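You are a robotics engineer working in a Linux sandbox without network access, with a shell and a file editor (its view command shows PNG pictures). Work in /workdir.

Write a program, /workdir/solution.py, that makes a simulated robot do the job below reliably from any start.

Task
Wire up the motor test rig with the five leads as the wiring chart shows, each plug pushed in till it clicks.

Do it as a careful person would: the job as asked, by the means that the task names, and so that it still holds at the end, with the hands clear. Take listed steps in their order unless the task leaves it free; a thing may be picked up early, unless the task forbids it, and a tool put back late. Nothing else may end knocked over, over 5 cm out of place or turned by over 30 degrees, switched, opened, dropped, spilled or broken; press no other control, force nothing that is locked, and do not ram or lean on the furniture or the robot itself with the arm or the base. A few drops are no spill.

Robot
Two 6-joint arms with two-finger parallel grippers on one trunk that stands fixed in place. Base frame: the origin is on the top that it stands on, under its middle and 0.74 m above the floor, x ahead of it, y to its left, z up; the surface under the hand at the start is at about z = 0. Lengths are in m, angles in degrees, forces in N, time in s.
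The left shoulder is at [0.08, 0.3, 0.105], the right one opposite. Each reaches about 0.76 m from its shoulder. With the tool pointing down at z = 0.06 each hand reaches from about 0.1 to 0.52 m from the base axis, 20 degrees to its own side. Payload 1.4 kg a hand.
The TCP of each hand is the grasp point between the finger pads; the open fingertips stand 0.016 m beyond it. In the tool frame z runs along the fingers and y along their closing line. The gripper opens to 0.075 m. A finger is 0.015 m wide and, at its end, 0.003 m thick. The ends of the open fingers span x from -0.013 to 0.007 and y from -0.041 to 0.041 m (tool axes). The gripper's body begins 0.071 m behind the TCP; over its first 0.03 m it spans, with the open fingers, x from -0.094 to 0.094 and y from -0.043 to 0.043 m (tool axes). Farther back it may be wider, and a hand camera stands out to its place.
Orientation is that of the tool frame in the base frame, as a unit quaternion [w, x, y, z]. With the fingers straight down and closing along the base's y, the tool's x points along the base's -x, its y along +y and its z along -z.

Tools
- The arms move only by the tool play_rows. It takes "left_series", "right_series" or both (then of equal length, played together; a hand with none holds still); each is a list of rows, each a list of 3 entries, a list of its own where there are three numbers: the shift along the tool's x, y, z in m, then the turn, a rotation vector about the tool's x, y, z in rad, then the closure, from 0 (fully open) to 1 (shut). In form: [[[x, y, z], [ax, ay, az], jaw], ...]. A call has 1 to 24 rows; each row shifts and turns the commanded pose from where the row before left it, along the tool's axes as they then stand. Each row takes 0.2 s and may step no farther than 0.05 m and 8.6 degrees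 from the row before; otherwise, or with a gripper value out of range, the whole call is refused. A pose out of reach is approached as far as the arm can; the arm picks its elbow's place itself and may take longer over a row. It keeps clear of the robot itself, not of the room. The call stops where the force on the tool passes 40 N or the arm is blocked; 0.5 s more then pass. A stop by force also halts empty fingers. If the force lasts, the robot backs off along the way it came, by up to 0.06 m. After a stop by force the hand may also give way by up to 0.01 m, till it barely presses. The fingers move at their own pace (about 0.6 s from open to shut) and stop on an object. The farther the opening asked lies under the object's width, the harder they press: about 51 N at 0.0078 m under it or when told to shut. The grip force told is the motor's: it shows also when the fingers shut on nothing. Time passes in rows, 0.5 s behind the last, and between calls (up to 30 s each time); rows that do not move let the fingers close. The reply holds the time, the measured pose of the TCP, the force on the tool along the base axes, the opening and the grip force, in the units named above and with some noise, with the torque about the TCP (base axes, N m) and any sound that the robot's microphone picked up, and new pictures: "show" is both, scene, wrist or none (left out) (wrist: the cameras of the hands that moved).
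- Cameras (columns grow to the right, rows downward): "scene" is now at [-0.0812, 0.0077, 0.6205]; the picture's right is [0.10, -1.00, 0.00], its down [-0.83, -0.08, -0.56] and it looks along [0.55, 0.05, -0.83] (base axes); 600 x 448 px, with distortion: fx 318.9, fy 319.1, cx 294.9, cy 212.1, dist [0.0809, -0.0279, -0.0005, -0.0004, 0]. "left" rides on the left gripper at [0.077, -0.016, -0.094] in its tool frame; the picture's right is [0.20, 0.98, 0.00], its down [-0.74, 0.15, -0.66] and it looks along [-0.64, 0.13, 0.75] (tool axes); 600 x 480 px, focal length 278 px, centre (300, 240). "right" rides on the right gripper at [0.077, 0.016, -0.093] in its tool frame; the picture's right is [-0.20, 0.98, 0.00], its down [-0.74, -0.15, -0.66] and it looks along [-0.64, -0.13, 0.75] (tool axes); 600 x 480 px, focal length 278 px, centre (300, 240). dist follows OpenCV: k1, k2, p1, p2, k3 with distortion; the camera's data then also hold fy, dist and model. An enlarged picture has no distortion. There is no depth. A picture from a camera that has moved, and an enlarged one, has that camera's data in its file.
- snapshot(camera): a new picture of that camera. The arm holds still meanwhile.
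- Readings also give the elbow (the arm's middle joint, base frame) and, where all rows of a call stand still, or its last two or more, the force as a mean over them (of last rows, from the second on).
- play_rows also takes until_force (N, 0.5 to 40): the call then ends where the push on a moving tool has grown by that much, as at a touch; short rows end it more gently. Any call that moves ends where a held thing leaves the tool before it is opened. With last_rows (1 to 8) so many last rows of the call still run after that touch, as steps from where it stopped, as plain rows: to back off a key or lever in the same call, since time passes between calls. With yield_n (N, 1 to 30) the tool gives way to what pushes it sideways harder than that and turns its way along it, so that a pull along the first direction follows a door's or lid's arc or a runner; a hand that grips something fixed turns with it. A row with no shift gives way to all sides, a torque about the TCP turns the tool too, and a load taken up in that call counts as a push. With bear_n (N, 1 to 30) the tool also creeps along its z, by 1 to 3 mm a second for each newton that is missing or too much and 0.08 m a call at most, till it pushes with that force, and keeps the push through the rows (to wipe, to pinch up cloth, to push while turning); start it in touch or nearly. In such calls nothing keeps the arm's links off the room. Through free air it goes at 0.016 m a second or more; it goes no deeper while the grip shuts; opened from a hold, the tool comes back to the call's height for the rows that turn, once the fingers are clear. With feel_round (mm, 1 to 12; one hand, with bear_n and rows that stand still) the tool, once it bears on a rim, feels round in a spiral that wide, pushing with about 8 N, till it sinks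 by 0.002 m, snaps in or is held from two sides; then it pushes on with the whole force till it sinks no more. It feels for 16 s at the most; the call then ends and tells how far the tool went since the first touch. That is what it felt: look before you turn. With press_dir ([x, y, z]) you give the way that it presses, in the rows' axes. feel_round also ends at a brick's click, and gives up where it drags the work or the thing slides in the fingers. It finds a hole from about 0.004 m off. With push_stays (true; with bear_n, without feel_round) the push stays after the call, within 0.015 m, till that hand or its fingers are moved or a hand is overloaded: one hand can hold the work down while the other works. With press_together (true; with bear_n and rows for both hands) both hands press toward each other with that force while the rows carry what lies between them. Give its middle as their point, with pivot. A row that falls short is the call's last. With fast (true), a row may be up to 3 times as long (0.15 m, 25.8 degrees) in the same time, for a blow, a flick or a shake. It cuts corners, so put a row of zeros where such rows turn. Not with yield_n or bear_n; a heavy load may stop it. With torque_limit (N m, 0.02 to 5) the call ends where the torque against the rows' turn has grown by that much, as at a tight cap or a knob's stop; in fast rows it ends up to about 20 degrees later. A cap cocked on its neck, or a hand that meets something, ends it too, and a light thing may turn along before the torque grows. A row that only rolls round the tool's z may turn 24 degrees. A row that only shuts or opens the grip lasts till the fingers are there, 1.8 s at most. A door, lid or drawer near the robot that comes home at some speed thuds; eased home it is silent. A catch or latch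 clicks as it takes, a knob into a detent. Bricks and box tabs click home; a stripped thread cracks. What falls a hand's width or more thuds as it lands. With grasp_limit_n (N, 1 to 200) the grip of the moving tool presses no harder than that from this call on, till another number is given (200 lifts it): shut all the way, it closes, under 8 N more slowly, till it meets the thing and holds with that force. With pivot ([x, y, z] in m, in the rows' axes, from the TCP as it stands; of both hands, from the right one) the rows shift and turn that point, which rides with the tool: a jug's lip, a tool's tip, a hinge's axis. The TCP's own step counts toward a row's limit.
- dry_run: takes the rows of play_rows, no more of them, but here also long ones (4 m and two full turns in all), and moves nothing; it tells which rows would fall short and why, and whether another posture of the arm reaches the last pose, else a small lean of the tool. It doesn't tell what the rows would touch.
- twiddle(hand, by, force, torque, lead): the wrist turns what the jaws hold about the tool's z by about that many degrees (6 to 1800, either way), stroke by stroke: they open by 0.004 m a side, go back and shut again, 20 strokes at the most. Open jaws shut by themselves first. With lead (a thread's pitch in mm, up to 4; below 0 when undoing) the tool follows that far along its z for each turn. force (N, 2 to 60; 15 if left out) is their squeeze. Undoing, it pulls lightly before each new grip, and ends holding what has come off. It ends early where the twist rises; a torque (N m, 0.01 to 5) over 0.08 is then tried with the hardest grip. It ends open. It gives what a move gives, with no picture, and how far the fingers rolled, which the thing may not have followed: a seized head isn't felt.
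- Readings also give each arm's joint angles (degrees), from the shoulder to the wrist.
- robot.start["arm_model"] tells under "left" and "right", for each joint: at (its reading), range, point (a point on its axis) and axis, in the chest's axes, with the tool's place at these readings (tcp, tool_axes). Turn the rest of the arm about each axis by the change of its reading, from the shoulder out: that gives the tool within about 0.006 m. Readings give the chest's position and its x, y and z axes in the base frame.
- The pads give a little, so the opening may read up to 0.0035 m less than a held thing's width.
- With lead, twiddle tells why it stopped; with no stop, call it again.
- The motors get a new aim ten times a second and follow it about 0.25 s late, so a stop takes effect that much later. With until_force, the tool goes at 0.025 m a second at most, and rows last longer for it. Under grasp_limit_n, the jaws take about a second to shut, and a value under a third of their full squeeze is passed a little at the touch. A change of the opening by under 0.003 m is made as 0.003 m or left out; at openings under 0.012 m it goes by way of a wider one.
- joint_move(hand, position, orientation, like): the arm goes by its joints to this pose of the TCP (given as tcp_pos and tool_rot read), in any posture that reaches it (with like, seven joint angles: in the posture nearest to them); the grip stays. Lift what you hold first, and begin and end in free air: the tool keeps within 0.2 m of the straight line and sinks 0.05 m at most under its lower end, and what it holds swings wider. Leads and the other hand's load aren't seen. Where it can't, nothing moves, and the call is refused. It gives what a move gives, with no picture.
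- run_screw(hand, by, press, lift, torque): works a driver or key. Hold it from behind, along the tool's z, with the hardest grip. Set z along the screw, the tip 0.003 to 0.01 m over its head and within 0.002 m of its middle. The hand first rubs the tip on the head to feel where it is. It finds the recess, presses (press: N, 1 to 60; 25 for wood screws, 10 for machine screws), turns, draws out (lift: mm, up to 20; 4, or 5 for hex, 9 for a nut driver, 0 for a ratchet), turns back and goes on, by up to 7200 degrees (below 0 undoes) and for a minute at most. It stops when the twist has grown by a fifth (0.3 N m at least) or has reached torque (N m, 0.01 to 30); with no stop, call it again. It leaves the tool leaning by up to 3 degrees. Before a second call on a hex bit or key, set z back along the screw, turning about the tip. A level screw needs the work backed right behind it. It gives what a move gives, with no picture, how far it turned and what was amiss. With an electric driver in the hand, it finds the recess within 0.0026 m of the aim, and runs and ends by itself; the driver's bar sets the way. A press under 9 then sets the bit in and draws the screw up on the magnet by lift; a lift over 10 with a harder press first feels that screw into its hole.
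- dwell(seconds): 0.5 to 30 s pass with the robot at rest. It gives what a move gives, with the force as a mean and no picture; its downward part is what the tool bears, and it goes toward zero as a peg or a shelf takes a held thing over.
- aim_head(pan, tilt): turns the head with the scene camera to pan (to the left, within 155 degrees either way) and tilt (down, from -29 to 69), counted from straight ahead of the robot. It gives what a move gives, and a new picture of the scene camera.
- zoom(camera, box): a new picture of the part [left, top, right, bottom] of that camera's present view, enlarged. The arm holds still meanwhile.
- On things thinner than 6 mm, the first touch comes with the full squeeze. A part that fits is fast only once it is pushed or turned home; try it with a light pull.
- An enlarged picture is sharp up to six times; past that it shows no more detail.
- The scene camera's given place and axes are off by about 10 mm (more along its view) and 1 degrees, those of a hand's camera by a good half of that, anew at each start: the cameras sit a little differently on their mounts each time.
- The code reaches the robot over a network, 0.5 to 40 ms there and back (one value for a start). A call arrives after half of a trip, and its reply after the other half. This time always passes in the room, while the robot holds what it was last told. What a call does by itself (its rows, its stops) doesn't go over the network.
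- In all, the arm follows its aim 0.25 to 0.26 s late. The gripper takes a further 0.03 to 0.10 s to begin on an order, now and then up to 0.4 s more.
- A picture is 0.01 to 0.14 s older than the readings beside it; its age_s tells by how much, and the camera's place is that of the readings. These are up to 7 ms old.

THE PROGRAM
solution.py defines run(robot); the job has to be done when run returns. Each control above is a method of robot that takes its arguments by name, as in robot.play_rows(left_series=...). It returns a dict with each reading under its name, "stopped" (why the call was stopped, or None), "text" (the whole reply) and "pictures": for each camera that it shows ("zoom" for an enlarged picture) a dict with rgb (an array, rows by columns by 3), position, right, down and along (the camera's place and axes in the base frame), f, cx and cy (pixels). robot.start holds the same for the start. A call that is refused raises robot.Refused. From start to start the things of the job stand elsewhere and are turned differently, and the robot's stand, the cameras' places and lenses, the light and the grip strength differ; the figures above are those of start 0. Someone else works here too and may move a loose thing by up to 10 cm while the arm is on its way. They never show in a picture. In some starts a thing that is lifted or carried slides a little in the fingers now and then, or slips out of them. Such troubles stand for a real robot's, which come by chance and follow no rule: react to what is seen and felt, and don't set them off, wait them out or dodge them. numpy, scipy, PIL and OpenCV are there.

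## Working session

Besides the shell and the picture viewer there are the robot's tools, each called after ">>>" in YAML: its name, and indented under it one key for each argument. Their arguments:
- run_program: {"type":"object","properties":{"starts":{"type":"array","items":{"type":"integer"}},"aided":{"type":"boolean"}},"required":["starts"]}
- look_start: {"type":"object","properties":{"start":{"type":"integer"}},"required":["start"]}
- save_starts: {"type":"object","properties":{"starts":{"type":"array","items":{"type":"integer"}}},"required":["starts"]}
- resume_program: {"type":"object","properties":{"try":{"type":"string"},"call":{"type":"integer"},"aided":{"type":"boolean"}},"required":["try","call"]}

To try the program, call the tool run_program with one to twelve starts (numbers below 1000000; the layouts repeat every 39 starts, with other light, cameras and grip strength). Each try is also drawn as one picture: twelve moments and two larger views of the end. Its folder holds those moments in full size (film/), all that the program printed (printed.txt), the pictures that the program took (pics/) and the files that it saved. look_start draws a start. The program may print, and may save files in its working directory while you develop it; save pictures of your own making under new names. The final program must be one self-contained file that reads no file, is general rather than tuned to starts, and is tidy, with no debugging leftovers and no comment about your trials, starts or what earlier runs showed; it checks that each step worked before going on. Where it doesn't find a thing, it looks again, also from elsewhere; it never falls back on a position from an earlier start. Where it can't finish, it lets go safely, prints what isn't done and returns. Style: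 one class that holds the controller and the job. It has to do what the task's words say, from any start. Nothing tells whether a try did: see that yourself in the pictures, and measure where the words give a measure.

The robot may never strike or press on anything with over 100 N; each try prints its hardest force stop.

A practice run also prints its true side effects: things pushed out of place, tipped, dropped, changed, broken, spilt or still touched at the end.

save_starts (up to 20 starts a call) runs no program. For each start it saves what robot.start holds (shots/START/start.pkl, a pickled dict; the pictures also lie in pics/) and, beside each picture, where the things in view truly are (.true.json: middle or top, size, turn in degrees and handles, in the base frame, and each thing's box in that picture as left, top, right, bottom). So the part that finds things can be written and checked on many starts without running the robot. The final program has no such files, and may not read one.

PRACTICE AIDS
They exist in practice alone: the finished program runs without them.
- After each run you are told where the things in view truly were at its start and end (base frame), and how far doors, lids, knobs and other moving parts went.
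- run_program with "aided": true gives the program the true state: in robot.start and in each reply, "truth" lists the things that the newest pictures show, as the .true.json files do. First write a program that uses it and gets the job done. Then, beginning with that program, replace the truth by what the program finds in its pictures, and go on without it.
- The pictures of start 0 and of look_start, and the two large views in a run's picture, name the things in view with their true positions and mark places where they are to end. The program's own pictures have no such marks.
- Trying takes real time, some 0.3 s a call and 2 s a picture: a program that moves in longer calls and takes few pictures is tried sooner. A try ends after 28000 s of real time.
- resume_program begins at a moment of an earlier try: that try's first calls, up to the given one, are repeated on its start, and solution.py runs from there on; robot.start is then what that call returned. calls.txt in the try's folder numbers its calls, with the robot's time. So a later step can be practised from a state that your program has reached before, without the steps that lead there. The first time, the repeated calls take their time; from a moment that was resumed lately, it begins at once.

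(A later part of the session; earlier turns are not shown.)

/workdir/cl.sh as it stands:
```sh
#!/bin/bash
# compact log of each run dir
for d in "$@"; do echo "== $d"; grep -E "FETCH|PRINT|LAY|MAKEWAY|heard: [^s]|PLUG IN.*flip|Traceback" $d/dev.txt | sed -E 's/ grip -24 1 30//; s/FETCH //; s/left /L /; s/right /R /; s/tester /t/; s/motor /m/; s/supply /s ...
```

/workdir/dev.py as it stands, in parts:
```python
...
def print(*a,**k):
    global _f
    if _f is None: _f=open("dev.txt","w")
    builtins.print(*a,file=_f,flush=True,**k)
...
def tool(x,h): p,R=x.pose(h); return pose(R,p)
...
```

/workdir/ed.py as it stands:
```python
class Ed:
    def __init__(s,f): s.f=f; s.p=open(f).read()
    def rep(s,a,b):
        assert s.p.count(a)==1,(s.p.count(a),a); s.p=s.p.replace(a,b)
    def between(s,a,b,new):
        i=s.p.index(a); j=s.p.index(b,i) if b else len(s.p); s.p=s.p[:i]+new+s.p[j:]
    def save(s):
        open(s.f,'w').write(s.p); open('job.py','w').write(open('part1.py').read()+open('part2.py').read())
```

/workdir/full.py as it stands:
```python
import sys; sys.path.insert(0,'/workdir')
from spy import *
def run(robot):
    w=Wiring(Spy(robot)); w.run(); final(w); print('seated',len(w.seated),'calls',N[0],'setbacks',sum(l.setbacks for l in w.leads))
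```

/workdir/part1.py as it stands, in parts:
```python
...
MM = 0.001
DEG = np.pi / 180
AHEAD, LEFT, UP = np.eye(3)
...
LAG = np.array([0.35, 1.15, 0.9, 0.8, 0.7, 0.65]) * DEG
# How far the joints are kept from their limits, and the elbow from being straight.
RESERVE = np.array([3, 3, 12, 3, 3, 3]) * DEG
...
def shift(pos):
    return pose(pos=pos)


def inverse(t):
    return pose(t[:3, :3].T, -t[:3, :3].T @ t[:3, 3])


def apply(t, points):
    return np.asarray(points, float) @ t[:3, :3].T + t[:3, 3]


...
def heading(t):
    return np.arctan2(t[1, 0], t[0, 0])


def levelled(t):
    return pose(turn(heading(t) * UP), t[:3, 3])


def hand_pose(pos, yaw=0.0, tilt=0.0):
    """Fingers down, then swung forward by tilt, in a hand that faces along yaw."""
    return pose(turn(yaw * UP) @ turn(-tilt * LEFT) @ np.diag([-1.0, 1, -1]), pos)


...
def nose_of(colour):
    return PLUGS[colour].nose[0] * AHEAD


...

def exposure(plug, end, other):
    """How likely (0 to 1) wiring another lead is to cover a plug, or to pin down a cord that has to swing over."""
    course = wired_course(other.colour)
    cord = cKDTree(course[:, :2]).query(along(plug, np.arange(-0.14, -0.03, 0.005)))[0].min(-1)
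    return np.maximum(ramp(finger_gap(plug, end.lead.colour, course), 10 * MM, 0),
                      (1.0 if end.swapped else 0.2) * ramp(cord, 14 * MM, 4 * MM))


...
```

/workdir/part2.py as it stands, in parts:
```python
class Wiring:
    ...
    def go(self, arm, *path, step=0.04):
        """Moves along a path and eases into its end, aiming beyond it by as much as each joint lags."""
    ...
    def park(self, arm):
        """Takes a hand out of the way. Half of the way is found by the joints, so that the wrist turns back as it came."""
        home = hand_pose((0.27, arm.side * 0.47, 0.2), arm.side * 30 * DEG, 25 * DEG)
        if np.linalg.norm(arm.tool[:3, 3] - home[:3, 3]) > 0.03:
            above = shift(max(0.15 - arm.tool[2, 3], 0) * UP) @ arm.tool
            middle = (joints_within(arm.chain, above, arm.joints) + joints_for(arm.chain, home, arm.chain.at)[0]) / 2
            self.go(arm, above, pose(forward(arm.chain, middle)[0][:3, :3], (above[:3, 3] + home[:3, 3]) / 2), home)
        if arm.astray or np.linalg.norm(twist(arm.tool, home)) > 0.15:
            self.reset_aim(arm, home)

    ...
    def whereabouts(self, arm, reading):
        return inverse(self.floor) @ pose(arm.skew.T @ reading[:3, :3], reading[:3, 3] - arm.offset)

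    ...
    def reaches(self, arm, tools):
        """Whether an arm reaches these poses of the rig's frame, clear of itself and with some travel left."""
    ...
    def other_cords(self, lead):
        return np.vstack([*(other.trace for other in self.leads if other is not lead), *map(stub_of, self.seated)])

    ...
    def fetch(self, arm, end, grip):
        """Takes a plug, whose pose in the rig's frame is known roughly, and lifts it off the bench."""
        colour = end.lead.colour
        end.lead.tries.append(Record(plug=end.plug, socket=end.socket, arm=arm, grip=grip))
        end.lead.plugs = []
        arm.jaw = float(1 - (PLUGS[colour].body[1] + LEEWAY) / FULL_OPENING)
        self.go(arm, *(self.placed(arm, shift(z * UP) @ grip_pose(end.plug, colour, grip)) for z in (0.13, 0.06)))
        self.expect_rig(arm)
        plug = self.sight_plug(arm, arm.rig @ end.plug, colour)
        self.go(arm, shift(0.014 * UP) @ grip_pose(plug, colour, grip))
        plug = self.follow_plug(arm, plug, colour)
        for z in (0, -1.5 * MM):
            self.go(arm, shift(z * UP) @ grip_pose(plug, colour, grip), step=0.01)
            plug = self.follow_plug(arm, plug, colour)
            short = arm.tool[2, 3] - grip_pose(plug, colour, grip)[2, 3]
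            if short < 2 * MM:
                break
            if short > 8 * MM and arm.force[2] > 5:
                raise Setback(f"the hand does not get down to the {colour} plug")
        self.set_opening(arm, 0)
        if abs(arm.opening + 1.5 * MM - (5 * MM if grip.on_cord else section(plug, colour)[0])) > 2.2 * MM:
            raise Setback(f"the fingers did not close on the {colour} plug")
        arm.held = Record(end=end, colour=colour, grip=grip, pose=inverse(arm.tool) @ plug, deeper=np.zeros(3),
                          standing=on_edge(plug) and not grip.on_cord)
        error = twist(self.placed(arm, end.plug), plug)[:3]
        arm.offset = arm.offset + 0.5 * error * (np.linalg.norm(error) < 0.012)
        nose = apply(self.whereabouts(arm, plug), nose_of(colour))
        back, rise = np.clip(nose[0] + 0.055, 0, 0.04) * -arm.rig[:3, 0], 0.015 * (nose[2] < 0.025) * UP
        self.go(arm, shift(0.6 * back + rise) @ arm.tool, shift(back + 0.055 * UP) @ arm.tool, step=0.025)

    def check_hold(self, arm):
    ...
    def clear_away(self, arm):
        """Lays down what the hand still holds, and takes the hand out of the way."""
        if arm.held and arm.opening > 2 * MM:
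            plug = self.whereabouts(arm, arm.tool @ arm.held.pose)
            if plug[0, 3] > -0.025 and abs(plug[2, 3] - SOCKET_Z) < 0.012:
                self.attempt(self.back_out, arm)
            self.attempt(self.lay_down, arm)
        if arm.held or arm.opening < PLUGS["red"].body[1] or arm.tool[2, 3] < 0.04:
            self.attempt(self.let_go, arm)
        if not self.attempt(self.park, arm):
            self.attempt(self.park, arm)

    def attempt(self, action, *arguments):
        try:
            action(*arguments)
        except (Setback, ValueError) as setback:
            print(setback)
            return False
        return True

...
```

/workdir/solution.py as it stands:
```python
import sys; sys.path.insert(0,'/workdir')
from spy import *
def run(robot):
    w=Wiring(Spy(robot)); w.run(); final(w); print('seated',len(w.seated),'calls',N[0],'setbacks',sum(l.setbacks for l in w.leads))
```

```bash
cd /workdir; cp part1.py tmp/part1_ctx10a.py; cp part2.py tmp/part2_ctx10a.py; python3 - <<'E'
from ed import Ed
e=Ed('part1.py')
e.rep('''def exposure(plug, end, other):''','''def overlap(plug, points, grip):
    """How far a plug has to be drawn back to get its nose out from under points of cords."""
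    x, y, _ = apply(inverse(levelled(plug)), points).T
    return min(np.max(18 * MM - x[(abs(y) < 12 * MM) & (x > grip.heel + 4 * MM)], initial=0), 40 * MM)


def exposure(plug, end, other):''')
e.save()
e=Ed('part2.py')
e.rep('''        nose = apply(self.whereabouts(arm, plug), nose_of(colour))
        back, rise = np.clip(nose[0] + 0.055, 0, 0.04) * -arm.rig[:3, 0], 0.015 * (nose[2] < 0.025) * UP
        self.go(arm, shift(0.6 * back + rise) @ arm.tool, shift(back + 0.055 * UP) @ arm.tool, step=0.025)
''','''        self.lift(arm, plug)

    def lift(self, arm, plug):
        """Lifts the held plug, drawing it back from the boxes and from under any cord that lies on it."""
        held, nose = arm.held, apply(self.whereabouts(arm, plug), nose_of(arm.held.colour))
        back, rise = np.clip(nose[0] + 0.055, 0, 0.04) * -arm.rig[:3, 0], 0.015 * (nose[2] < 0.025) * UP
        out = overlap(held.end.plug, self.other_cords(held.end.lead), held.grip) * -levelled(plug)[:3, 0]
        for share in (1, 0.6, 0):
            drawn = share * out * (nose[0] < -0.06)
            path = [shift(0.6 * back + drawn + rise) @ arm.tool, shift(back + drawn + 0.055 * UP) @ arm.tool]
            if not drawn.any() or self.reaches(arm, [self.whereabouts(arm, tool) for tool in path]):
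                return self.go(arm, *path, step=0.025)
''')
e.rep('''        """Takes a plug, whose pose in the rig's frame is known roughly, and lifts it off the bench."""''','''        """Takes a plug whose pose in the rig's frame is known roughly."""''')
e.rep('''        home = hand_pose((0.27, arm.side * 0.47, 0.2), arm.side * 30 * DEG, 25 * DEG)
''','''        home = hand_pose((0.27, arm.side * 0.47, 0.2), arm.side * 30 * DEG, 25 * DEG)
        arm.sag = np.clip(arm.sag, -SAG, SAG)
''')
e.rep('''        if not self.attempt(self.park, arm):
            self.attempt(self.park, arm)
''','''        if not self.attempt(self.park, arm):
            self.attempt(self.go, arm, hand_pose(arm.tool[:3, 3] + 0.02 * UP, heading(arm.tool) + np.pi))
            self.attempt(self.park, arm)
''')
e.save()
e=Ed('part1.py')
e.rep('''# How far the joints are kept from their limits''','''# The most that a joint sags under an empty hand; any more came from the pull of a cord.
SAG = 0.5 * DEG
# How far the joints are kept from their limits''')
e.save()
E
cat res.py; echo "054_start97/state_144.pkl 3" > tmp/state; cp res.py solution.py
```

```text
import sys; sys.path.insert(0,'/workdir')
from spy import *
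def run(robot):
    path,n=open('/workdir/tmp/state').read().split(); loop(restore(robot,path),int(n))
```

>>> resume_program:
  try: "054_start97"
  call: 144
  aided: true

```text
start 97: the program ran to its end; ended at 276 s after 97 calls; force stops 0; side effects: none; picture: runs/055_start97/film.png
truly, at the start (base frame, m): yellow lead middle [0.191, 0.192, 0.003]; yellow plug middle [0.29, 0.18, 0.006], turned -112.0 degrees; yellow plug middle [0.271, 0.131, 0.006], turned -112.0 degrees; orange lead middle [0.244, 0.064, 0.003]; orange plug middle [0.336, 0.102, 0.006], turned -82.0 degrees; orange plug middle [0.343, 0.051, 0.006], turned -83.0 degrees; white lead middle [0.214, 0.012, 0.004]; white plug middle [0.313, 0.011, 0.005], turned -107.0 degrees; white plug middle [0.299, -0.048, 0.005], turned -114.0 degrees; blue lead middle [0.226, -0.091, 0.003]; blue plug middle [0.326, -0.09, 0.006], turned -104.0 degrees; blue plug middle [0.313, -0.14, 0.006], turned -104.0 degrees; red lead middle [0.236, -0.334, 0.003]; red plug middle [0.307, -0.264, 0.006], turned -60.0 degrees; red plug middle [0.333, -0.309, 0.006], turned -60.0 degrees; scrap tray middle [0.357, -0.47, 0.015], turned -90.0 degrees
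truly, at the end (base frame, m): yellow lead middle [0.191, 0.192, 0.003]; yellow plug middle [0.29, 0.18, 0.006], turned -112.0 degrees; yellow plug middle [0.271, 0.131, 0.006], turned -112.0 degrees; orange lead middle [0.27, 0.016, 0.012]; orange plug middle [0.333, 0.1, 0.006], turned -60.0 degrees; orange plug middle [0.384, -0.007, 0.036], turned -91.0 degrees; white lead middle [0.289, -0.086, 0.02]; white plug middle [0.384, -0.04, 0.036], turned -90.0 degrees; white plug middle [0.384, -0.132, 0.036], turned -90.0 degrees; blue lead middle [0.304, -0.059, 0.02]; blue plug middle [0.384, 0.049, 0.036], turned -90.0 degrees; blue plug middle [0.384, -0.166, 0.036], turned -90.0 degrees; red lead middle [0.236, -0.334, 0.003]; red plug middle [0.307, -0.264, 0.006], turned -60.0 degrees; red plug middle [0.333, -0.309, 0.006], turned -60.0 degrees; scrap tray middle [0.357, -0.47, 0.015], turned -90.0 degrees
seated 5 calls 241 setbacks 0
```

```bash
cd /workdir; echo "054_start106/state_487.pkl 4" > tmp/state
```

```text
(no output)
```

>>> resume_program:
  try: "054_start106"
  call: 487
  aided: true

```text
start 106: the program ran to its end; ended at 651 s after 137 calls; force stops 1, the hardest at 40 N; side effects: none; picture: runs/056_start106/film.png
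truly, at the start (base frame, m): yellow lead middle [0.189, 0.252, 0.003]; yellow plug middle [0.287, 0.233, 0.006], turned -116.0 degrees; yellow plug middle [0.264, 0.187, 0.006], turned -116.0 degrees; orange lead middle [0.235, 0.117, 0.003]; orange plug middle [0.334, 0.128, 0.006], turned -98.0 degrees; orange plug middle [0.327, 0.077, 0.006], turned -98.0 degrees; white lead middle [0.221, -0.008, 0.026]; white plug middle [0.312, 0.033, 0.008], turned 19.0 degrees; white plug middle [0.311, -0.031, 0.01], turned -13.0 degrees; blue lead middle [0.233, -0.062, 0.003]; blue plug middle [0.334, -0.096, 0.006], turned -119.0 degrees; blue plug middle [0.294, -0.135, 0.006], turned -122.0 degrees; red lead middle [0.169, -0.15, 0.003]; red plug middle [0.265, -0.175, 0.006], turned -120.0 degrees; red plug middle [0.239, -0.22, 0.006], turned -120.0 degrees; scrap tray middle [0.357, -0.42, 0.015], turned -90.0 degrees
truly, at the end (base frame, m): yellow lead middle [0.29, 0.183, 0.018]; yellow plug middle [0.384, 0.235, 0.036], turned -90.0 degrees; yellow plug middle [0.384, 0.132, 0.036], turned -90.0 degrees; orange lead middle [0.31, -0.061, 0.036]; orange plug middle [0.384, -0.172, 0.036], turned -90.0 degrees; orange plug middle [0.384, 0.043, 0.036], turned -90.0 degrees; white lead middle [0.303, -0.037, 0.022]; white plug middle [0.384, 0.01, 0.036], turned 90.0 degrees; white plug middle [0.384, -0.081, 0.036], turned 87.0 degrees; blue lead middle [0.343, 0.0, 0.041]; blue plug middle [0.382, -0.116, 0.036], turned -92.0 degrees; blue plug middle [0.384, 0.099, 0.036], turned -88.0 degrees; red lead middle [0.315, -0.039, 0.028]; red plug middle [0.384, -0.144, 0.036], turned -90.0 degrees; red plug middle [0.384, 0.071, 0.036], turned -90.0 degrees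; wheel nut middle [0.347, -0.6, 0.094], turned -90.0 degrees
seated 10 calls 624 setbacks 6
```

```bash
cd /workdir; grep -E "go left|left hand|PRINT|FETCH|SURVEY|heard" runs/056_start106/dev.txt | cut -c1-180 | head -60
```

```text
 490 SURVEY seated 8 y(-97,159,-26°)0.0(-120,112,-26°)0.0
 491 FETCH left yellow (-97,159,-26°) grip -24 1 30 to supply OUTPUT
 492   go left [271.9 240.1  77.2] miss [-8.2  3.3  3.6  0.5  0.7 -0.2] F [ 0.2 -0.1  0.7] w 31.0
 494   go left [273.9 249.   30.7] miss [-8.   2.6 -2.9  1.1  2.3 -0.4] F [-0.1 -0.3  0.7] w 31.0
 496   go left [271.7 245.1  14.7] miss [-11.6   3.5   2.    1.6   3.1  -0.4] F [-2.6  2.8 10. ] w 31.0
 498   go left [271.7 242.   13.1] miss [-11.7   6.3   3.5   1.9   2.9   0.2] F [-3.2  3.6 13.7] w 31.0
 500 PRINT the fingers did not close on the yellow plug
 502    # ["left hand out of reach, approached as far as the arm can: row 1 (row 1: the arm would meet the robot's body; short by 0.014 m and 2.0 degrees)"]
 502 PRINT the left arm was stopped: out of reach
 503    # ["left hand out of reach, approached as far as the arm can: row 1 (row 1: the arm would meet the robot's body; short by 0.034 m and 0.0 degrees)"]
 503 PRINT the left arm was stopped: out of reach
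 504   go left [254.5 248.1  36.6] miss [-0.1  2.3  4.6  1.2  0.1 -0.7] F [-0.8  1.4  0.2] w 14.3
 505   go left [270. 470. 200.] miss [ 0.6 -1.2  4.9  0.3 -0.6 -0.4] F [-1.5 -1.2 -1.3] w 14.3
 512 SURVEY seated 8 y(-97,160,-26°)0.0(-121,112,-26°)0.0
 514 FETCH left yellow (-97,160,-26°) grip -24 1 30 to supply OUTPUT
 515   go left [271.9 241.1  79. ] miss [ 0.4  0.8  3.9 -0.4 -0.9  0.1] F [0.3 0.9 0.6] w 31.3
 517   go left [275.4 251.1  30.9] miss [-1.2 -0.9 -0.2  0.1  0.1 -0.6] F [ 0.3 -0.6  1.7] w 31.3
 519   go left [273.  247.8  14.3] miss [-3.1  1.7  1.7  1.2  0.8 -0.3] F [-3.9  0.5 10.4] w 31.0
 521   go left [272.8 244.9  12.2] miss [-2.7  3.7  4.   1.3  0.7 -0.2] F [-4.1  3.8 11.8] w 31.3
 524   go left [273.1 248.4  71. ] miss [-3.1  1.  -0.5  0.4  0.5 -0.1] F [ 0.6  0.7 -1.8] w 16.7
 526   go left [312.  235.2  60.7] miss [ 0.9 -1.3 -0.7 -0.2  0.5 -1.3] F [-0.2  0.7  0.8] w 16.7
 528   go left [338.1 237.4  45. ] miss [ 1.6  2.2  3.   0.7 -0.6  0.4] F [-1.8 -0.5 -0.7] w 16.7
 531   go left [347.9 238.3  44.9] miss [ 0.3 -3.2  0.1 -0.2  0.  -0.3] F [-0.8 -0.1 -1.2] w 16.7
 536   go left [336.3 239.1  46.5] miss [ 1.1 -0.5 -0.4 -0.   0.  -0.4] F [-1.6 -0.1 -0.8] w 16.7
 539   go left [346.  236.7  46.5] miss [-0.8  0.4  0.3  0.4 -0.4 -0.3] F [-2.2 -0.6 -1.3] w 16.7
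 544   go left [336.9 240.9  46.5] miss [-0.1 -2.6 -0.6 -0.4  0.  -0.2] F [-1.4 -1.  -0.2] w 16.7
 547   go left [350.7 238.3  44.9] miss [ 0.4 -0.8  0.6  0.1  0.1 -0.2] F [-2.7 -0.1 -0.3] w 16.7
 555    # ['heard: snap']
 558   go left [353.  237.7  81.5] miss [-1.2  2.  -1.4  0.9  0.7  0. ] F [ 0.   0.8 -1.2] w 29.8
 559   go left [270. 470. 200.] miss [-0.8 -1.1  0.3 -0.3  0.   0.1] F [-0.3 -1.4 -1.9] w 29.8
 562 SURVEY seated 9 y(-100,67,-50°)0.0
 563 FETCH left yellow (-100,67,-50°) grip -24 1 30 to tester POWER
 564   go left [275.3 158.3  74.3] miss [ 1.6  0.8 -1.2 -0.4 -0.   0.3] F [-0.2 -0.5  0.1] w 29.8
 566   go left [283.2 162.4  30.5] miss [ 1.  -0.  -1.7 -0.1 -0.1  0.3] F [-0.2 -0.7  1.4] w 29.8
 568   go left [281.1 161.6  14.7] miss [-0.7  0.9  1.6  0.3  0.2 -0.1] F [-2.3  2.4  7.8] w 29.8
 571   go left [282.2 161.4  71.2] miss [ 0.8  0.7  0.5 -0.  -0.2  0.1] F [ 0.   0.7 -1. ] w 16.7
 573   go left [316.1 132.9  59.4] miss [-1.3 -1.7 -0.2 -0.5  0.5 -1.1] F [ 0.3 -0.2  1.3] w 16.7
 575   go left [341.9 133.6  46.5] miss [ 0.3  0.6  0.9  0.1 -0.3  0.5] F [-1.   1.2 -0.3] w 16.7
 578   go left [351.2 134.1  46. ] miss [ 1.6  2.6 -0.4  0.3 -0.2  0.5] F [-2.5  0.5 -1.4] w 16.7
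 583   go left [338.8 135.5  47.5] miss [ 0.6 -0.8  0.8  0.1 -0.4  0.3] F [-1.4  0.4  0.1] w 16.7
 586   go left [348.5 133.4  47.5] miss [-1.5 -0.2 -0.2 -0.2  0.1  0.2] F [-1.6  0.4 -1.2] w 16.7
 594    # ['heard: snap']
 597   go left [355.7 134.2  83.4] miss [-0.8  0.  -2.   0.8  0.2  0.1] F [ 0.4  0.2 -1. ] w 29.8
 598   go left [270. 470. 200.] miss [-0.9 -1.  -0.4  0.1  0.1 -0. ] F [-0.2 -1.6 -1. ] w 29.8
 611 SURVEY seated 10 
 624 SURVEY seated 10 
```

```bash
cd /workdir; cp full.py solution.py; cp part1.py tmp/part1_ctx10b.py; cp part2.py tmp/part2_ctx10b.py
```

```text
(no output)
```

>>> run_program:
  starts: [103,104,105,108,109,110,111,112,113,114,115,116]
  aided: true

```text
start 103: the program ran to its end; ended at 432 s after 410 calls; force stops 0; side effects: none; picture: runs/057_start103/film.png
truly, at the start (base frame, m): yellow lead middle [0.227, 0.316, 0.003]; yellow plug middle [0.307, 0.376, 0.006], turned -68.0 degrees; yellow plug middle [0.327, 0.327, 0.006], turned -68.0 degrees; orange lead middle [0.208, 0.175, 0.003]; orange plug middle [0.299, 0.214, 0.006], turned -82.0 degrees; orange plug middle [0.307, 0.163, 0.006], turned -82.0 degrees; white lead middle [0.262, 0.126, 0.006]; white plug middle [0.359, 0.157, 0.005], turned -91.0 degrees; white plug middle [0.358, 0.105, 0.005], turned -91.0 degrees; blue lead middle [0.168, 0.055, 0.003]; blue plug middle [0.263, 0.026, 0.006], turned -122.0 degrees; blue plug middle [0.236, -0.018, 0.006], turned -122.0 degrees; red lead middle [0.223, -0.099, 0.003]; red plug middle [0.322, -0.089, 0.006], turned -99.0 degrees; red plug middle [0.314, -0.14, 0.006], turned -99.0 degrees; scrap tray middle [0.357, -0.32, 0.015], turned -90.0 degrees
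truly, at the end (base frame, m): yellow lead middle [0.29, 0.284, 0.018]; yellow plug middle [0.384, 0.335, 0.036], turned -90.0 degrees; yellow plug middle [0.384, 0.232, 0.035], turned -90.0 degrees; orange lead middle [0.31, 0.04, 0.038]; orange plug middle [0.384, -0.072, 0.036], turned -90.0 degrees; orange plug middle [0.384, 0.143, 0.036], turned -90.0 degrees; white lead middle [0.29, 0.056, 0.018]; white plug middle [0.384, 0.11, 0.036], turned -90.0 degrees; white plug middle [0.384, 0.018, 0.036], turned -90.0 degrees; blue lead middle [0.302, 0.092, 0.026]; blue plug middle [0.384, 0.199, 0.036], turned -89.0 degrees; blue plug middle [0.384, -0.016, 0.036], turned -91.0 degrees; red lead middle [0.312, 0.061, 0.034]; red plug middle [0.384, -0.044, 0.036], turned -91.0 degrees; red plug middle [0.384, 0.171, 0.036], turned -89.0 degrees; wheel nut middle [0.347, -0.5, 0.094], turned -90.0 degrees
seated 10 calls 410 setbacks 0

start 104: the program ran to its end; ended at 480 s after 458 calls; force stops 0; side effects: none; picture: runs/057_start104/film.png
truly, at the start (base frame, m): yellow lead middle [0.186, 0.183, 0.003]; yellow plug middle [0.267, 0.241, 0.006], turned -69.0 degrees; yellow plug middle [0.285, 0.193, 0.006], turned -69.0 degrees; orange lead middle [0.256, 0.132, 0.003]; orange plug middle [0.357, 0.156, 0.006], turned -105.0 degrees; orange plug middle [0.344, 0.106, 0.006], turned -105.0 degrees; white lead middle [0.251, -0.022, 0.003]; white plug middle [0.326, 0.044, 0.005], turned -63.0 degrees; white plug middle [0.349, -0.002, 0.005], turned -63.0 degrees; blue lead middle [0.208, -0.119, 0.003]; blue plug middle [0.297, -0.072, 0.006], turned -77.0 degrees; blue plug middle [0.309, -0.123, 0.006], turned -77.0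 degrees; red lead middle [0.237, -0.26, 0.003]; red plug middle [0.313, -0.194, 0.006], turned -64.0 degrees; red plug middle [0.335, -0.241, 0.006], turned -64.0 degrees; scrap tray middle [0.357, -0.42, 0.015], turned -90.0 degrees
truly, at the end (base frame, m): yellow lead middle [0.29, 0.183, 0.018]; yellow plug middle [0.384, 0.235, 0.036], turned -90.0 degrees; yellow plug middle [0.384, 0.132, 0.036], turned -90.0 degrees; orange lead middle [0.315, -0.063, 0.027]; orange plug middle [0.384, -0.172, 0.036], turned -90.0 degrees; orange plug middle [0.384, 0.043, 0.036], turned -90.0 degrees; white lead middle [0.29, -0.037, 0.016]; white plug middle [0.384, 0.01, 0.036], turned -90.0 degrees; white plug middle [0.384, -0.082, 0.036], turned -90.0 degrees; blue lead middle [0.303, -0.01, 0.023]; blue plug middle [0.384, 0.099, 0.036], turned -89.0 degrees; blue plug middle [0.384, -0.116, 0.036], turned -91.0 degrees; red lead middle [0.31, -0.04, 0.035]; red plug middle [0.384, -0.144, 0.036], turned -90.0 degrees; red plug middle [0.384, 0.071, 0.036], turned -90.0 degrees; wheel nut middle [0.347, -0.6, 0.094], turned -90.0 degrees
seated 10 calls 458 setbacks 0

start 105: the program ran to its end; ended at 445 s after 434 calls; force stops 0; side effects: none; picture: runs/057_start105/film.png
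truly, at the start (base frame, m): yellow lead middle [0.194, 0.196, 0.003]; yellow plug middle [0.279, 0.247, 0.006], turned -74.0 degrees; yellow plug middle [0.294, 0.197, 0.006], turned -74.0 degrees; orange lead middle [0.231, 0.118, 0.005]; orange plug middle [0.33, 0.15, 0.006], turned -86.0 degrees; orange plug middle [0.324, 0.097, 0.006], turned -85.0 degrees; white lead middle [0.224, 0.04, 0.004]; white plug middle [0.316, 0.032, 0.005], turned -114.0 degrees; white plug middle [0.313, -0.019, 0.005], turned -109.0 degrees; blue lead middle [0.166, -0.119, 0.003]; blue plug middle [0.249, -0.062, 0.006], turned -71.0 degrees; blue plug middle [0.266, -0.111, 0.006], turned -71.0 degrees; red lead middle [0.265, -0.22, 0.003]; red plug middle [0.365, -0.224, 0.006], turned -107.0 degrees; red plug middle [0.349, -0.273, 0.006], turned -107.0 degrees; scrap tray middle [0.357, -0.42, 0.015], turned -90.0 degrees
truly, at the end (base frame, m): yellow lead middle [0.29, 0.184, 0.018]; yellow plug middle [0.384, 0.235, 0.036], turned -90.0 degrees; yellow plug middle [0.384, 0.132, 0.036], turned -90.0 degrees; orange lead middle [0.317, -0.063, 0.026]; orange plug middle [0.384, -0.172, 0.036], turned -90.0 degrees; orange plug middle [0.384, 0.043, 0.036], turned -90.0 degrees; white lead middle [0.29, -0.035, 0.018]; white plug middle [0.384, 0.01, 0.036], turned -90.0 degrees; white plug middle [0.384, -0.082, 0.036], turned -90.0 degrees; blue lead middle [0.305, -0.01, 0.019]; blue plug middle [0.384, 0.099, 0.036], turned -89.0 degrees; blue plug middle [0.384, -0.116, 0.036], turned -90.0 degrees; red lead middle [0.309, -0.039, 0.034]; red plug middle [0.384, -0.144, 0.036], turned -90.0 degrees; red plug middle [0.384, 0.071, 0.036], turned -90.0 degrees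; wheel nut middle [0.347, -0.6, 0.094], turned -90.0 degrees
seated 10 calls 434 setbacks 0

start 108: the program ran to its end; ended at 582 s after 619 calls; force stops 0; side effects: none; picture: runs/057_start108/film.png
truly, at the start (base frame, m): yellow lead middle [0.227, 0.183, 0.003]; yellow plug middle [0.304, 0.245, 0.006], turned -66.0 degrees; yellow plug middle [0.326, 0.199, 0.006], turned -69.0 degrees; orange lead middle [0.218, 0.081, 0.003]; orange plug middle [0.284, 0.132, 0.006], turned -74.0 degrees; orange plug middle [0.329, 0.102, 0.006], turned -71.0 degrees; white lead middle [0.237, 0.005, 0.003]; white plug middle [0.337, 0.02, 0.005], turned -112.0 degrees; white plug middle [0.318, -0.028, 0.005], turned -112.0 degrees; blue lead middle [0.135, -0.031, 0.003]; blue plug middle [0.232, -0.004, 0.006], turned -89.0 degrees; blue plug middle [0.233, -0.057, 0.006], turned -89.0 degrees; red lead middle [0.242, -0.152, 0.003]; red plug middle [0.34, -0.138, 0.006], turned -97.0 degrees; red plug middle [0.334, -0.189, 0.006], turned -97.0 degrees; scrap tray middle [0.357, -0.42, 0.015], turned -90.0 degrees
truly, at the end (base frame, m): yellow lead middle [0.29, 0.183, 0.018]; yellow plug middle [0.384, 0.235, 0.036], turned -90.0 degrees; yellow plug middle [0.384, 0.132, 0.036], turned -90.0 degrees; orange lead middle [0.305, -0.065, 0.03]; orange plug middle [0.384, -0.172, 0.036], turned 89.0 degrees; orange plug middle [0.384, 0.043, 0.036], turned -90.0 degrees; white lead middle [0.296, -0.055, 0.017]; white plug middle [0.384, 0.01, 0.036], turned -90.0 degrees; white plug middle [0.384, -0.082, 0.036], turned -90.0 degrees; blue lead middle [0.303, -0.007, 0.023]; blue plug middle [0.384, 0.099, 0.036], turned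 -90.0 degrees; blue plug middle [0.384, -0.116, 0.036], turned -90.0 degrees; red lead middle [0.313, -0.039, 0.03]; red plug middle [0.384, -0.144, 0.036], turned -91.0 degrees; red plug middle [0.384, 0.071, 0.036], turned -90.0 degrees; wheel nut middle [0.347, -0.6, 0.094], turned -90.0 degrees
seated 10 calls 619 setbacks 3

start 109: the program ran to its end; ended at 456 s after 427 calls; force stops 0; side effects: none; picture: runs/057_start109/film.png
truly, at the start (base frame, m): yellow lead middle [0.204, 0.235, 0.003]; yellow plug middle [0.301, 0.274, 0.006], turned -78.0 degrees; yellow plug middle [0.296, 0.229, 0.006], turned -76.0 degrees; orange lead middle [0.248, 0.147, 0.003]; orange plug middle [0.348, 0.151, 0.006], turned -99.0 degrees; orange plug middle [0.336, 0.101, 0.006], turned -102.0 degrees; white lead middle [0.251, 0.003, 0.003]; white plug middle [0.336, 0.055, 0.005], turned -74.0 degrees; white plug middle [0.351, 0.005, 0.005], turned -74.0 degrees; blue lead middle [0.199, -0.12, 0.003]; blue plug middle [0.287, -0.072, 0.006], turned -76.0 degrees; blue plug middle [0.299, -0.123, 0.006], turned -76.0 degrees; red lead middle [0.206, -0.249, 0.003]; red plug middle [0.29, -0.195, 0.006], turned -72.0 degrees; red plug middle [0.306, -0.244, 0.006], turned -72.0 degrees; scrap tray middle [0.357, -0.42, 0.015], turned -90.0 degrees
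truly, at the end (base frame, m): yellow lead middle [0.29, 0.183, 0.018]; yellow plug middle [0.384, 0.235, 0.036], turned -90.0 degrees; yellow plug middle [0.384, 0.132, 0.036], turned -90.0 degrees; orange lead middle [0.314, -0.063, 0.03]; orange plug middle [0.384, -0.172, 0.036], turned -90.0 degrees; orange plug middle [0.384, 0.043, 0.036], turned -90.0 degrees; white lead middle [0.29, -0.037, 0.017]; white plug middle [0.384, 0.01, 0.036], turned -90.0 degrees; white plug middle [0.384, -0.082, 0.036], turned -90.0 degrees; blue lead middle [0.304, -0.009, 0.021]; blue plug middle [0.384, 0.099, 0.036], turned -89.0 degrees; blue plug middle [0.384, -0.116, 0.036], turned -90.0 degrees; red lead middle [0.308, -0.04, 0.033]; red plug middle [0.384, -0.144, 0.036], turned -90.0 degrees; red plug middle [0.384, 0.071, 0.036], turned -90.0 degrees; wheel nut middle [0.347, -0.6, 0.094], turned -90.0 degrees
seated 10 calls 427 setbacks 0

start 110: the program ran to its end; ended at 546 s after 515 calls; force stops 0; side effects: none; picture: runs/057_start110/film.png
truly, at the start (base frame, m): yellow lead middle [0.173, 0.285, 0.003]; yellow plug middle [0.26, 0.333, 0.006], turned -76.0 degrees; yellow plug middle [0.273, 0.283, 0.006], turned -76.0 degrees; orange lead middle [0.26, 0.252, 0.003]; orange plug middle [0.355, 0.293, 0.006], turned -107.0 degrees; orange plug middle [0.34, 0.243, 0.006], turned -107.0 degrees; white lead middle [0.211, 0.092, 0.004]; white plug middle [0.298, 0.133, 0.005], turned -71.0 degrees; white plug middle [0.314, 0.083, 0.005], turned -71.0 degrees; blue lead middle [0.156, 0.09, 0.003]; blue plug middle [0.256, 0.095, 0.006], turned -102.0 degrees; blue plug middle [0.245, 0.044, 0.006], turned -102.0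 degrees; red lead middle [0.254, -0.187, 0.003]; red plug middle [0.342, -0.14, 0.006], turned -78.0 degrees; red plug middle [0.354, -0.191, 0.006], turned -78.0 degrees; scrap tray middle [0.357, -0.32, 0.015], turned -90.0 degrees
truly, at the end (base frame, m): yellow lead middle [0.29, 0.284, 0.018]; yellow plug middle [0.384, 0.335, 0.036], turned -90.0 degrees; yellow plug middle [0.384, 0.232, 0.036], turned -90.0 degrees; orange lead middle [0.319, 0.032, 0.022]; orange plug middle [0.384, -0.072, 0.036], turned -90.0 degrees; orange plug middle [0.384, 0.143, 0.036], turned -88.0 degrees; white lead middle [0.291, 0.076, 0.017]; white plug middle [0.384, 0.11, 0.036], turned -90.0 degrees; white plug middle [0.384, 0.018, 0.036], turned -90.0 degrees; blue lead middle [0.34, 0.092, 0.034]; blue plug middle [0.383, 0.198, 0.036], turned -87.0 degrees; blue plug middle [0.383, -0.015, 0.036], turned -93.0 degrees; red lead middle [0.309, 0.061, 0.032]; red plug middle [0.384, -0.044, 0.036], turned -90.0 degrees; red plug middle [0.384, 0.171, 0.036], turned -90.0 degrees; wheel nut middle [0.347, -0.5, 0.094], turned -90.0 degrees
seated 10 calls 515 setbacks 2

start 111: the program ran to its end; ended at 414 s after 406 calls; force stops 0; side effects: none; picture: runs/057_start111/film.png
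truly, at the start (base frame, m): yellow lead middle [0.198, 0.198, 0.003]; yellow plug middle [0.293, 0.228, 0.006], turned -88.0 degrees; yellow plug middle [0.296, 0.176, 0.006], turned -88.0 degrees; orange lead middle [0.224, 0.087, 0.003]; orange plug middle [0.311, 0.135, 0.006], turned -76.0 degrees; orange plug middle [0.324, 0.084, 0.006], turned -76.0 degrees; white lead middle [0.247, -0.043, 0.003]; white plug middle [0.334, 0.007, 0.005], turned -75.0 degrees; white plug middle [0.348, -0.043, 0.005], turned -75.0 degrees; blue lead middle [0.178, -0.12, 0.003]; blue plug middle [0.275, -0.092, 0.006], turned -89.0 degrees; blue plug middle [0.276, -0.144, 0.006], turned -89.0 degrees; red lead middle [0.292, -0.272, 0.003]; red plug middle [0.385, -0.234, 0.006], turned -83.0 degrees; red plug middle [0.391, -0.286, 0.006], turned -83.0 degrees; scrap tray middle [0.357, -0.42, 0.015], turned -90.0 degrees
truly, at the end (base frame, m): yellow lead middle [0.29, 0.183, 0.018]; yellow plug middle [0.384, 0.235, 0.036], turned -90.0 degrees; yellow plug middle [0.384, 0.132, 0.036], turned -90.0 degrees; orange lead middle [0.314, -0.063, 0.031]; orange plug middle [0.384, -0.172, 0.036], turned -90.0 degrees; orange plug middle [0.384, 0.043, 0.036], turned -90.0 degrees; white lead middle [0.29, -0.035, 0.017]; white plug middle [0.384, 0.01, 0.036], turned -90.0 degrees; white plug middle [0.384, -0.082, 0.036], turned -90.0 degrees; blue lead middle [0.303, -0.009, 0.024]; blue plug middle [0.384, 0.099, 0.036], turned -90.0 degrees; blue plug middle [0.384, -0.116, 0.036], turned -91.0 degrees; red lead middle [0.309, -0.04, 0.034]; red plug middle [0.384, -0.144, 0.036], turned -90.0 degrees; red plug middle [0.384, 0.071, 0.036], turned -90.0 degrees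; wheel nut middle [0.347, -0.6, 0.094], turned -90.0 degrees
seated 10 calls 406 setbacks 0

start 112: the program ran to its end; ended at 413 s after 398 calls; force stops 0; side effects: none; picture: runs/057_start112/film.png
truly, at the start (base frame, m): yellow lead middle [0.197, 0.226, 0.003]; yellow plug middle [0.292, 0.254, 0.006], turned -88.0 degrees; yellow plug middle [0.294, 0.202, 0.006], turned -88.0 degrees; orange lead middle [0.201, 0.097, 0.003]; orange plug middle [0.29, 0.141, 0.006], turned -78.0 degrees; orange plug middle [0.301, 0.09, 0.006], turned -78.0 degrees; white lead middle [0.211, 0.016, 0.003]; white plug middle [0.309, 0.039, 0.005], turned -92.0 degrees; white plug middle [0.307, -0.013, 0.005], turned -92.0 degrees; blue lead middle [0.169, -0.077, 0.003]; blue plug middle [0.269, -0.077, 0.006], turned -105.0 degrees; blue plug middle [0.255, -0.128, 0.006], turned -105.0 degrees; red lead middle [0.194, -0.207, 0.003]; red plug middle [0.294, -0.202, 0.006], turned -103.0 degrees; red plug middle [0.282, -0.253, 0.006], turned -103.0 degrees; scrap tray middle [0.357, -0.42, 0.015], turned -90.0 degrees
truly, at the end (base frame, m): yellow lead middle [0.29, 0.183, 0.018]; yellow plug middle [0.384, 0.235, 0.036], turned -90.0 degrees; yellow plug middle [0.384, 0.132, 0.036], turned -90.0 degrees; orange lead middle [0.315, -0.063, 0.03]; orange plug middle [0.383, -0.172, 0.036], turned -90.0 degrees; orange plug middle [0.384, 0.043, 0.036], turned -90.0 degrees; white lead middle [0.29, -0.033, 0.017]; white plug middle [0.384, 0.01, 0.036], turned -90.0 degrees; white plug middle [0.384, -0.082, 0.036], turned -90.0 degrees; blue lead middle [0.304, -0.009, 0.021]; blue plug middle [0.384, 0.099, 0.036], turned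 -89.0 degrees; blue plug middle [0.384, -0.116, 0.036], turned -91.0 degrees; red lead middle [0.309, -0.04, 0.034]; red plug middle [0.384, -0.144, 0.036], turned -90.0 degrees; red plug middle [0.384, 0.071, 0.036], turned -90.0 degrees; wheel nut middle [0.347, -0.6, 0.094], turned -90.0 degrees
seated 10 calls 398 setbacks 0

start 113: the program ran to its end; ended at 440 s after 439 calls; force stops 0; side effects: none; picture: runs/057_start113/film.png
truly, at the start (base frame, m): yellow lead middle [0.25, 0.288, 0.003]; yellow plug middle [0.345, 0.257, 0.006], turned -123.0 degrees; yellow plug middle [0.316, 0.213, 0.006], turned -123.0 degrees; orange lead middle [0.212, 0.124, 0.003]; orange plug middle [0.31, 0.139, 0.006], turned -96.0 degrees; orange plug middle [0.304, 0.087, 0.006], turned -96.0 degrees; white lead middle [0.262, 0.006, 0.003]; white plug middle [0.351, 0.053, 0.005], turned -77.0 degrees; white plug middle [0.362, 0.003, 0.005], turned -77.0 degrees; blue lead middle [0.193, -0.085, 0.003]; blue plug middle [0.292, -0.103, 0.006], turned -115.0 degrees; blue plug middle [0.27, -0.15, 0.006], turned -115.0 degrees; red lead middle [0.17, -0.253, 0.003]; red plug middle [0.253, -0.197, 0.006], turned -71.0 degrees; red plug middle [0.27, -0.246, 0.006], turned -71.0 degrees; scrap tray middle [0.357, -0.42, 0.015], turned -90.0 degrees
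truly, at the end (base frame, m): yellow lead middle [0.29, 0.183, 0.018]; yellow plug middle [0.384, 0.235, 0.036], turned -90.0 degrees; yellow plug middle [0.384, 0.132, 0.036], turned -90.0 degrees; orange lead middle [0.315, -0.064, 0.031]; orange plug middle [0.384, -0.172, 0.036], turned -90.0 degrees; orange plug middle [0.384, 0.043, 0.036], turned -89.0 degrees; white lead middle [0.29, -0.037, 0.017]; white plug middle [0.384, 0.01, 0.036], turned -90.0 degrees; white plug middle [0.384, -0.082, 0.036], turned -90.0 degrees; blue lead middle [0.303, -0.009, 0.023]; blue plug middle [0.384, 0.099, 0.036], turned -90.0 degrees; blue plug middle [0.384, -0.116, 0.036], turned -91.0 degrees; red lead middle [0.309, -0.04, 0.034]; red plug middle [0.384, -0.144, 0.036], turned -90.0 degrees; red plug middle [0.384, 0.071, 0.036], turned -90.0 degrees; wheel nut middle [0.347, -0.6, 0.094], turned -90.0 degrees
seated 10 calls 439 setbacks 0

start 114: the program ran to its end; ended at 423 s after 412 calls; force stops 0; side effects: none; picture: runs/057_start114/film.png
truly, at the start (base frame, m): yellow lead middle [0.237, 0.251, 0.003]; yellow plug middle [0.336, 0.242, 0.006], turned -110.0 degrees; yellow plug middle [0.318, 0.193, 0.006], turned -110.0 degrees; orange lead middle [0.239, 0.036, 0.005]; orange plug middle [0.303, 0.112, 0.006], turned -55.0 degrees; orange plug middle [0.332, 0.07, 0.006], turned -56.0 degrees; white lead middle [0.247, -0.02, 0.003]; white plug middle [0.347, -0.018, 0.005], turned -104.0 degrees; white plug middle [0.334, -0.068, 0.005], turned -104.0 degrees; blue lead middle [0.205, -0.103, 0.003]; blue plug middle [0.304, -0.12, 0.006], turned -115.0 degrees; blue plug middle [0.282, -0.167, 0.006], turned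 -115.0 degrees; red lead middle [0.211, -0.304, 0.003]; red plug middle [0.306, -0.274, 0.006], turned -88.0 degrees; red plug middle [0.308, -0.326, 0.006], turned -88.0 degrees; scrap tray middle [0.357, -0.47, 0.015], turned -90.0 degrees
truly, at the end (base frame, m): yellow lead middle [0.29, 0.135, 0.018]; yellow plug middle [0.384, 0.185, 0.036], turned -92.0 degrees; yellow plug middle [0.384, 0.082, 0.036], turned -90.0 degrees; orange lead middle [0.314, -0.113, 0.03]; orange plug middle [0.384, -0.222, 0.036], turned -91.0 degrees; orange plug middle [0.384, -0.007, 0.036], turned -90.0 degrees; white lead middle [0.29, -0.086, 0.017]; white plug middle [0.384, -0.04, 0.036], turned -90.0 degrees; white plug middle [0.384, -0.132, 0.036], turned -90.0 degrees; blue lead middle [0.303, -0.059, 0.023]; blue plug middle [0.384, 0.049, 0.036], turned -89.0 degrees; blue plug middle [0.384, -0.166, 0.036], turned -91.0 degrees; red lead middle [0.309, -0.09, 0.034]; red plug middle [0.384, -0.194, 0.036], turned -90.0 degrees; red plug middle [0.384, 0.021, 0.036], turned -90.0 degrees; scrap tray middle [0.357, -0.47, 0.015], turned -90.0 degrees
seated 10 calls 412 setbacks 0

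start 115: the program ran to its end; ended at 458 s after 435 calls; force stops 0; side effects: none; picture: runs/057_start115/film.png
truly, at the start (base frame, m): yellow lead middle [0.206, 0.25, 0.003]; yellow plug middle [0.305, 0.252, 0.006], turned -104.0 degrees; yellow plug middle [0.293, 0.201, 0.006], turned -104.0 degrees; orange lead middle [0.228, 0.089, 0.003]; orange plug middle [0.319, 0.13, 0.006], turned -81.0 degrees; orange plug middle [0.327, 0.078, 0.006], turned -81.0 degrees; white lead middle [0.233, 0.002, 0.003]; white plug middle [0.329, 0.031, 0.005], turned -88.0 degrees; white plug middle [0.331, -0.021, 0.005], turned -88.0 degrees; blue lead middle [0.225, -0.139, 0.003]; blue plug middle [0.299, -0.071, 0.006], turned -63.0 degrees; blue plug middle [0.323, -0.118, 0.006], turned -63.0 degrees; red lead middle [0.286, -0.314, 0.003]; red plug middle [0.345, -0.234, 0.006], turned -52.0 degrees; red plug middle [0.377, -0.275, 0.006], turned -52.0 degrees; scrap tray middle [0.357, -0.42, 0.015], turned -90.0 degrees
truly, at the end (base frame, m): yellow lead middle [0.29, 0.183, 0.018]; yellow plug middle [0.384, 0.235, 0.036], turned -90.0 degrees; yellow plug middle [0.384, 0.132, 0.036], turned -90.0 degrees; orange lead middle [0.314, -0.063, 0.031]; orange plug middle [0.384, -0.172, 0.036], turned -90.0 degrees; orange plug middle [0.384, 0.043, 0.036], turned -90.0 degrees; white lead middle [0.29, -0.036, 0.017]; white plug middle [0.384, 0.01, 0.036], turned -90.0 degrees; white plug middle [0.384, -0.082, 0.036], turned -90.0 degrees; blue lead middle [0.303, -0.009, 0.024]; blue plug middle [0.384, 0.099, 0.036], turned -90.0 degrees; blue plug middle [0.384, -0.116, 0.036], turned -91.0 degrees; red lead middle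 [0.308, -0.04, 0.034]; red plug middle [0.384, -0.144, 0.036], turned -90.0 degrees; red plug middle [0.384, 0.071, 0.036], turned -90.0 degrees; wheel nut middle [0.347, -0.6, 0.094], turned -90.0 degrees
seated 10 calls 435 setbacks 0

start 116: the program ran to its end; ended at 458 s after 440 calls; force stops 0; side effects: none; picture: runs/057_start116/film.png
truly, at the start (base frame, m): yellow lead middle [0.212, 0.098, 0.003]; yellow plug middle [0.236, 0.189, 0.006], turned -38.0 degrees; yellow plug middle [0.313, 0.153, 0.006], turned -51.0 degrees; orange lead middle [0.213, 0.075, 0.005]; orange plug middle [0.313, 0.085, 0.006], turned -98.0 degrees; orange plug middle [0.303, 0.035, 0.006], turned -98.0 degrees; white lead middle [0.221, -0.084, 0.004]; white plug middle [0.272, 0.008, 0.005], turned -42.0 degrees; white plug middle [0.313, -0.044, 0.005], turned -50.0 degrees; blue lead middle [0.219, -0.091, 0.005]; blue plug middle [0.318, -0.093, 0.006], turned -108.0 degrees; blue plug middle [0.305, -0.145, 0.006], turned -109.0 degrees; red lead middle [0.26, -0.277, 0.003]; red plug middle [0.333, -0.209, 0.006], turned -62.0 degrees; red plug middle [0.357, -0.255, 0.006], turned -62.0 degrees; scrap tray middle [0.357, -0.47, 0.015], turned -90.0 degrees
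truly, at the end (base frame, m): yellow lead middle [0.29, 0.134, 0.018]; yellow plug middle [0.384, 0.185, 0.036], turned -90.0 degrees; yellow plug middle [0.384, 0.082, 0.036], turned -90.0 degrees; orange lead middle [0.309, -0.111, 0.033]; orange plug middle [0.384, -0.222, 0.036], turned -91.0 degrees; orange plug middle [0.384, -0.007, 0.036], turned -90.0 degrees; white lead middle [0.302, -0.084, 0.02]; white plug middle [0.384, -0.132, 0.036], turned -90.0 degrees; white plug middle [0.384, -0.04, 0.036], turned -90.0 degrees; blue lead middle [0.305, -0.058, 0.018]; blue plug middle [0.384, 0.049, 0.036], turned -90.0 degrees; blue plug middle [0.384, -0.166, 0.036], turned -91.0 degrees; red lead middle [0.314, -0.089, 0.027]; red plug middle [0.384, -0.194, 0.036], turned -91.0 degrees; red plug middle [0.384, 0.021, 0.036], turned -90.0 degrees; scrap tray middle [0.357, -0.47, 0.015], turned -90.0 degrees
seated 10 calls 440 setbacks 0
```

```bash
cd /workdir; grep -E "PRINT|heard: [^s]" runs/057_*/dev.txt | cut -c1-170 | head -40; ./cl.sh runs/057_start108 runs/057_start110; ls runs/057_start108/pics | head -12; ls runs/057_start108/film
```

```text
runs/057_start108/dev.txt: 307 PRINT the right arm was stopped: stopped in row 15 (right hand): the held thing left the tool; the commanded pose is now the measured one
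runs/057_start108/dev.txt: 346 PRINT the orange plug is not where it was
runs/057_start108/dev.txt: 488 PRINT the orange plug sits too far back in the fingers
runs/057_start110/dev.txt: 192 PRINT the white plug is not seen between the fingers
runs/057_start110/dev.txt: 332 PRINT the red plug sits too far back in the fingers
== runs/057_start108
WAY| 30 R r(-43,-210,-6) mB|>(-72,-208,8)|WAY| 49 L o(-54,33,19) tC|>(-96,16,4)| 67 L b(-150,-75,1) tA| 98 L b(-149,-139,-76) mA| 137 L w(-47,-54,-21) tS| 168 R w(-48,-107,-13) mS| 201 R r(-74,-207,8) mB| 233 R r(-38,-269,-7) tB|flip| 264 L o(-90,19,6) tC| 297 R o(-92,77,46) mC|flip| 307 !R arm was stopped: stopped in row 15 (right hand): the hel| 318 L o(-53,-93,-83) grip -13 1 0 mC|>(-72,-120,-83)| 338 R o(-73,-119,-96) grip -2 -1 30 mC| 346 !orange plug is not where it was| 357 L o(-74,-119,-96) grip -24 1 15 mC|>(-40,-120,-28)| 400 L o(-50,-128,-69) mC|>(-88,-240,-59)| 474 R o(-95,-214,-67) mC| 488 !orange plug sits too far back in the fingers|>(-88,-248,-60)| 500 R o(-94,-241,-54) mC| 531 L y(-80,178,24) sO| 579 L y(-33,117,-4) tP|
== runs/057_start110
WAY| 30 L w(-86,-36,19) tS|>(-120,-8,44)| 50 L b(-127,-78,-12) tA|WAY| 81 L w(-90,2,11) tS|>(-112,-8,17)| 99 L b(-133,-141,-67) mA| 130 L w(-79,-81,15) mS| 161 R w(-101,-0,64) tS| 192 !white plug is not seen between the fingers|>(-48,-96,19)| 206 L w(-41,-87,23) tS| 247 L o(-44,69,-18) tC| 287 L o(-69,85,31) mC|flip| 318 R r(-40,-309,12) mB| 332 !red plug sits too far back in the fingers|>(-72,-320,27)| 345 R r(-68,-318,24) mB| 393 L r(-44,-355,-36) tB|flip| 427 L y(-111,114,14) tP| 466 L y(-117,177,62) sO|
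000_left.json
000_left.png
000_right.json
000_right.png
000_scene.json
000_scene.png
003_zoom.json
003_zoom.png
005_zoom.json
005_zoom.png
010_zoom.json
010_zoom.png
00_0s.png
01_23s.png
02_56s.png
03_83s.png
04_107s.png
05_136s.png
06_183s.png
07_231s.png
08_286s.png
09_354s.png
10_471s.png
11_582s.png
```

```bash
cd /workdir; python3 - <<'E'
from PIL import Image
import glob
im=Image.open('runs/057_start108/film/00_0s.png'); print(im.size)
a=Image.open('runs/057_start108/pics/000_scene.png'); b=Image.open('runs/057_start116/pics/000_scene.png')
o=Image.new('RGB',(1200,448)); o.paste(a,(0,0)); o.paste(b,(600,0)); o.save('m.png')
E
ls runs | head -8; ls runs/001*/pics | head -30
```

```text
(640, 400)
002_start1
004_start0
005_start0
006_start0
006_start11
006_start15
006_start19
006_start2ls: cannot access 'runs/001*/pics': No such file or directory
```

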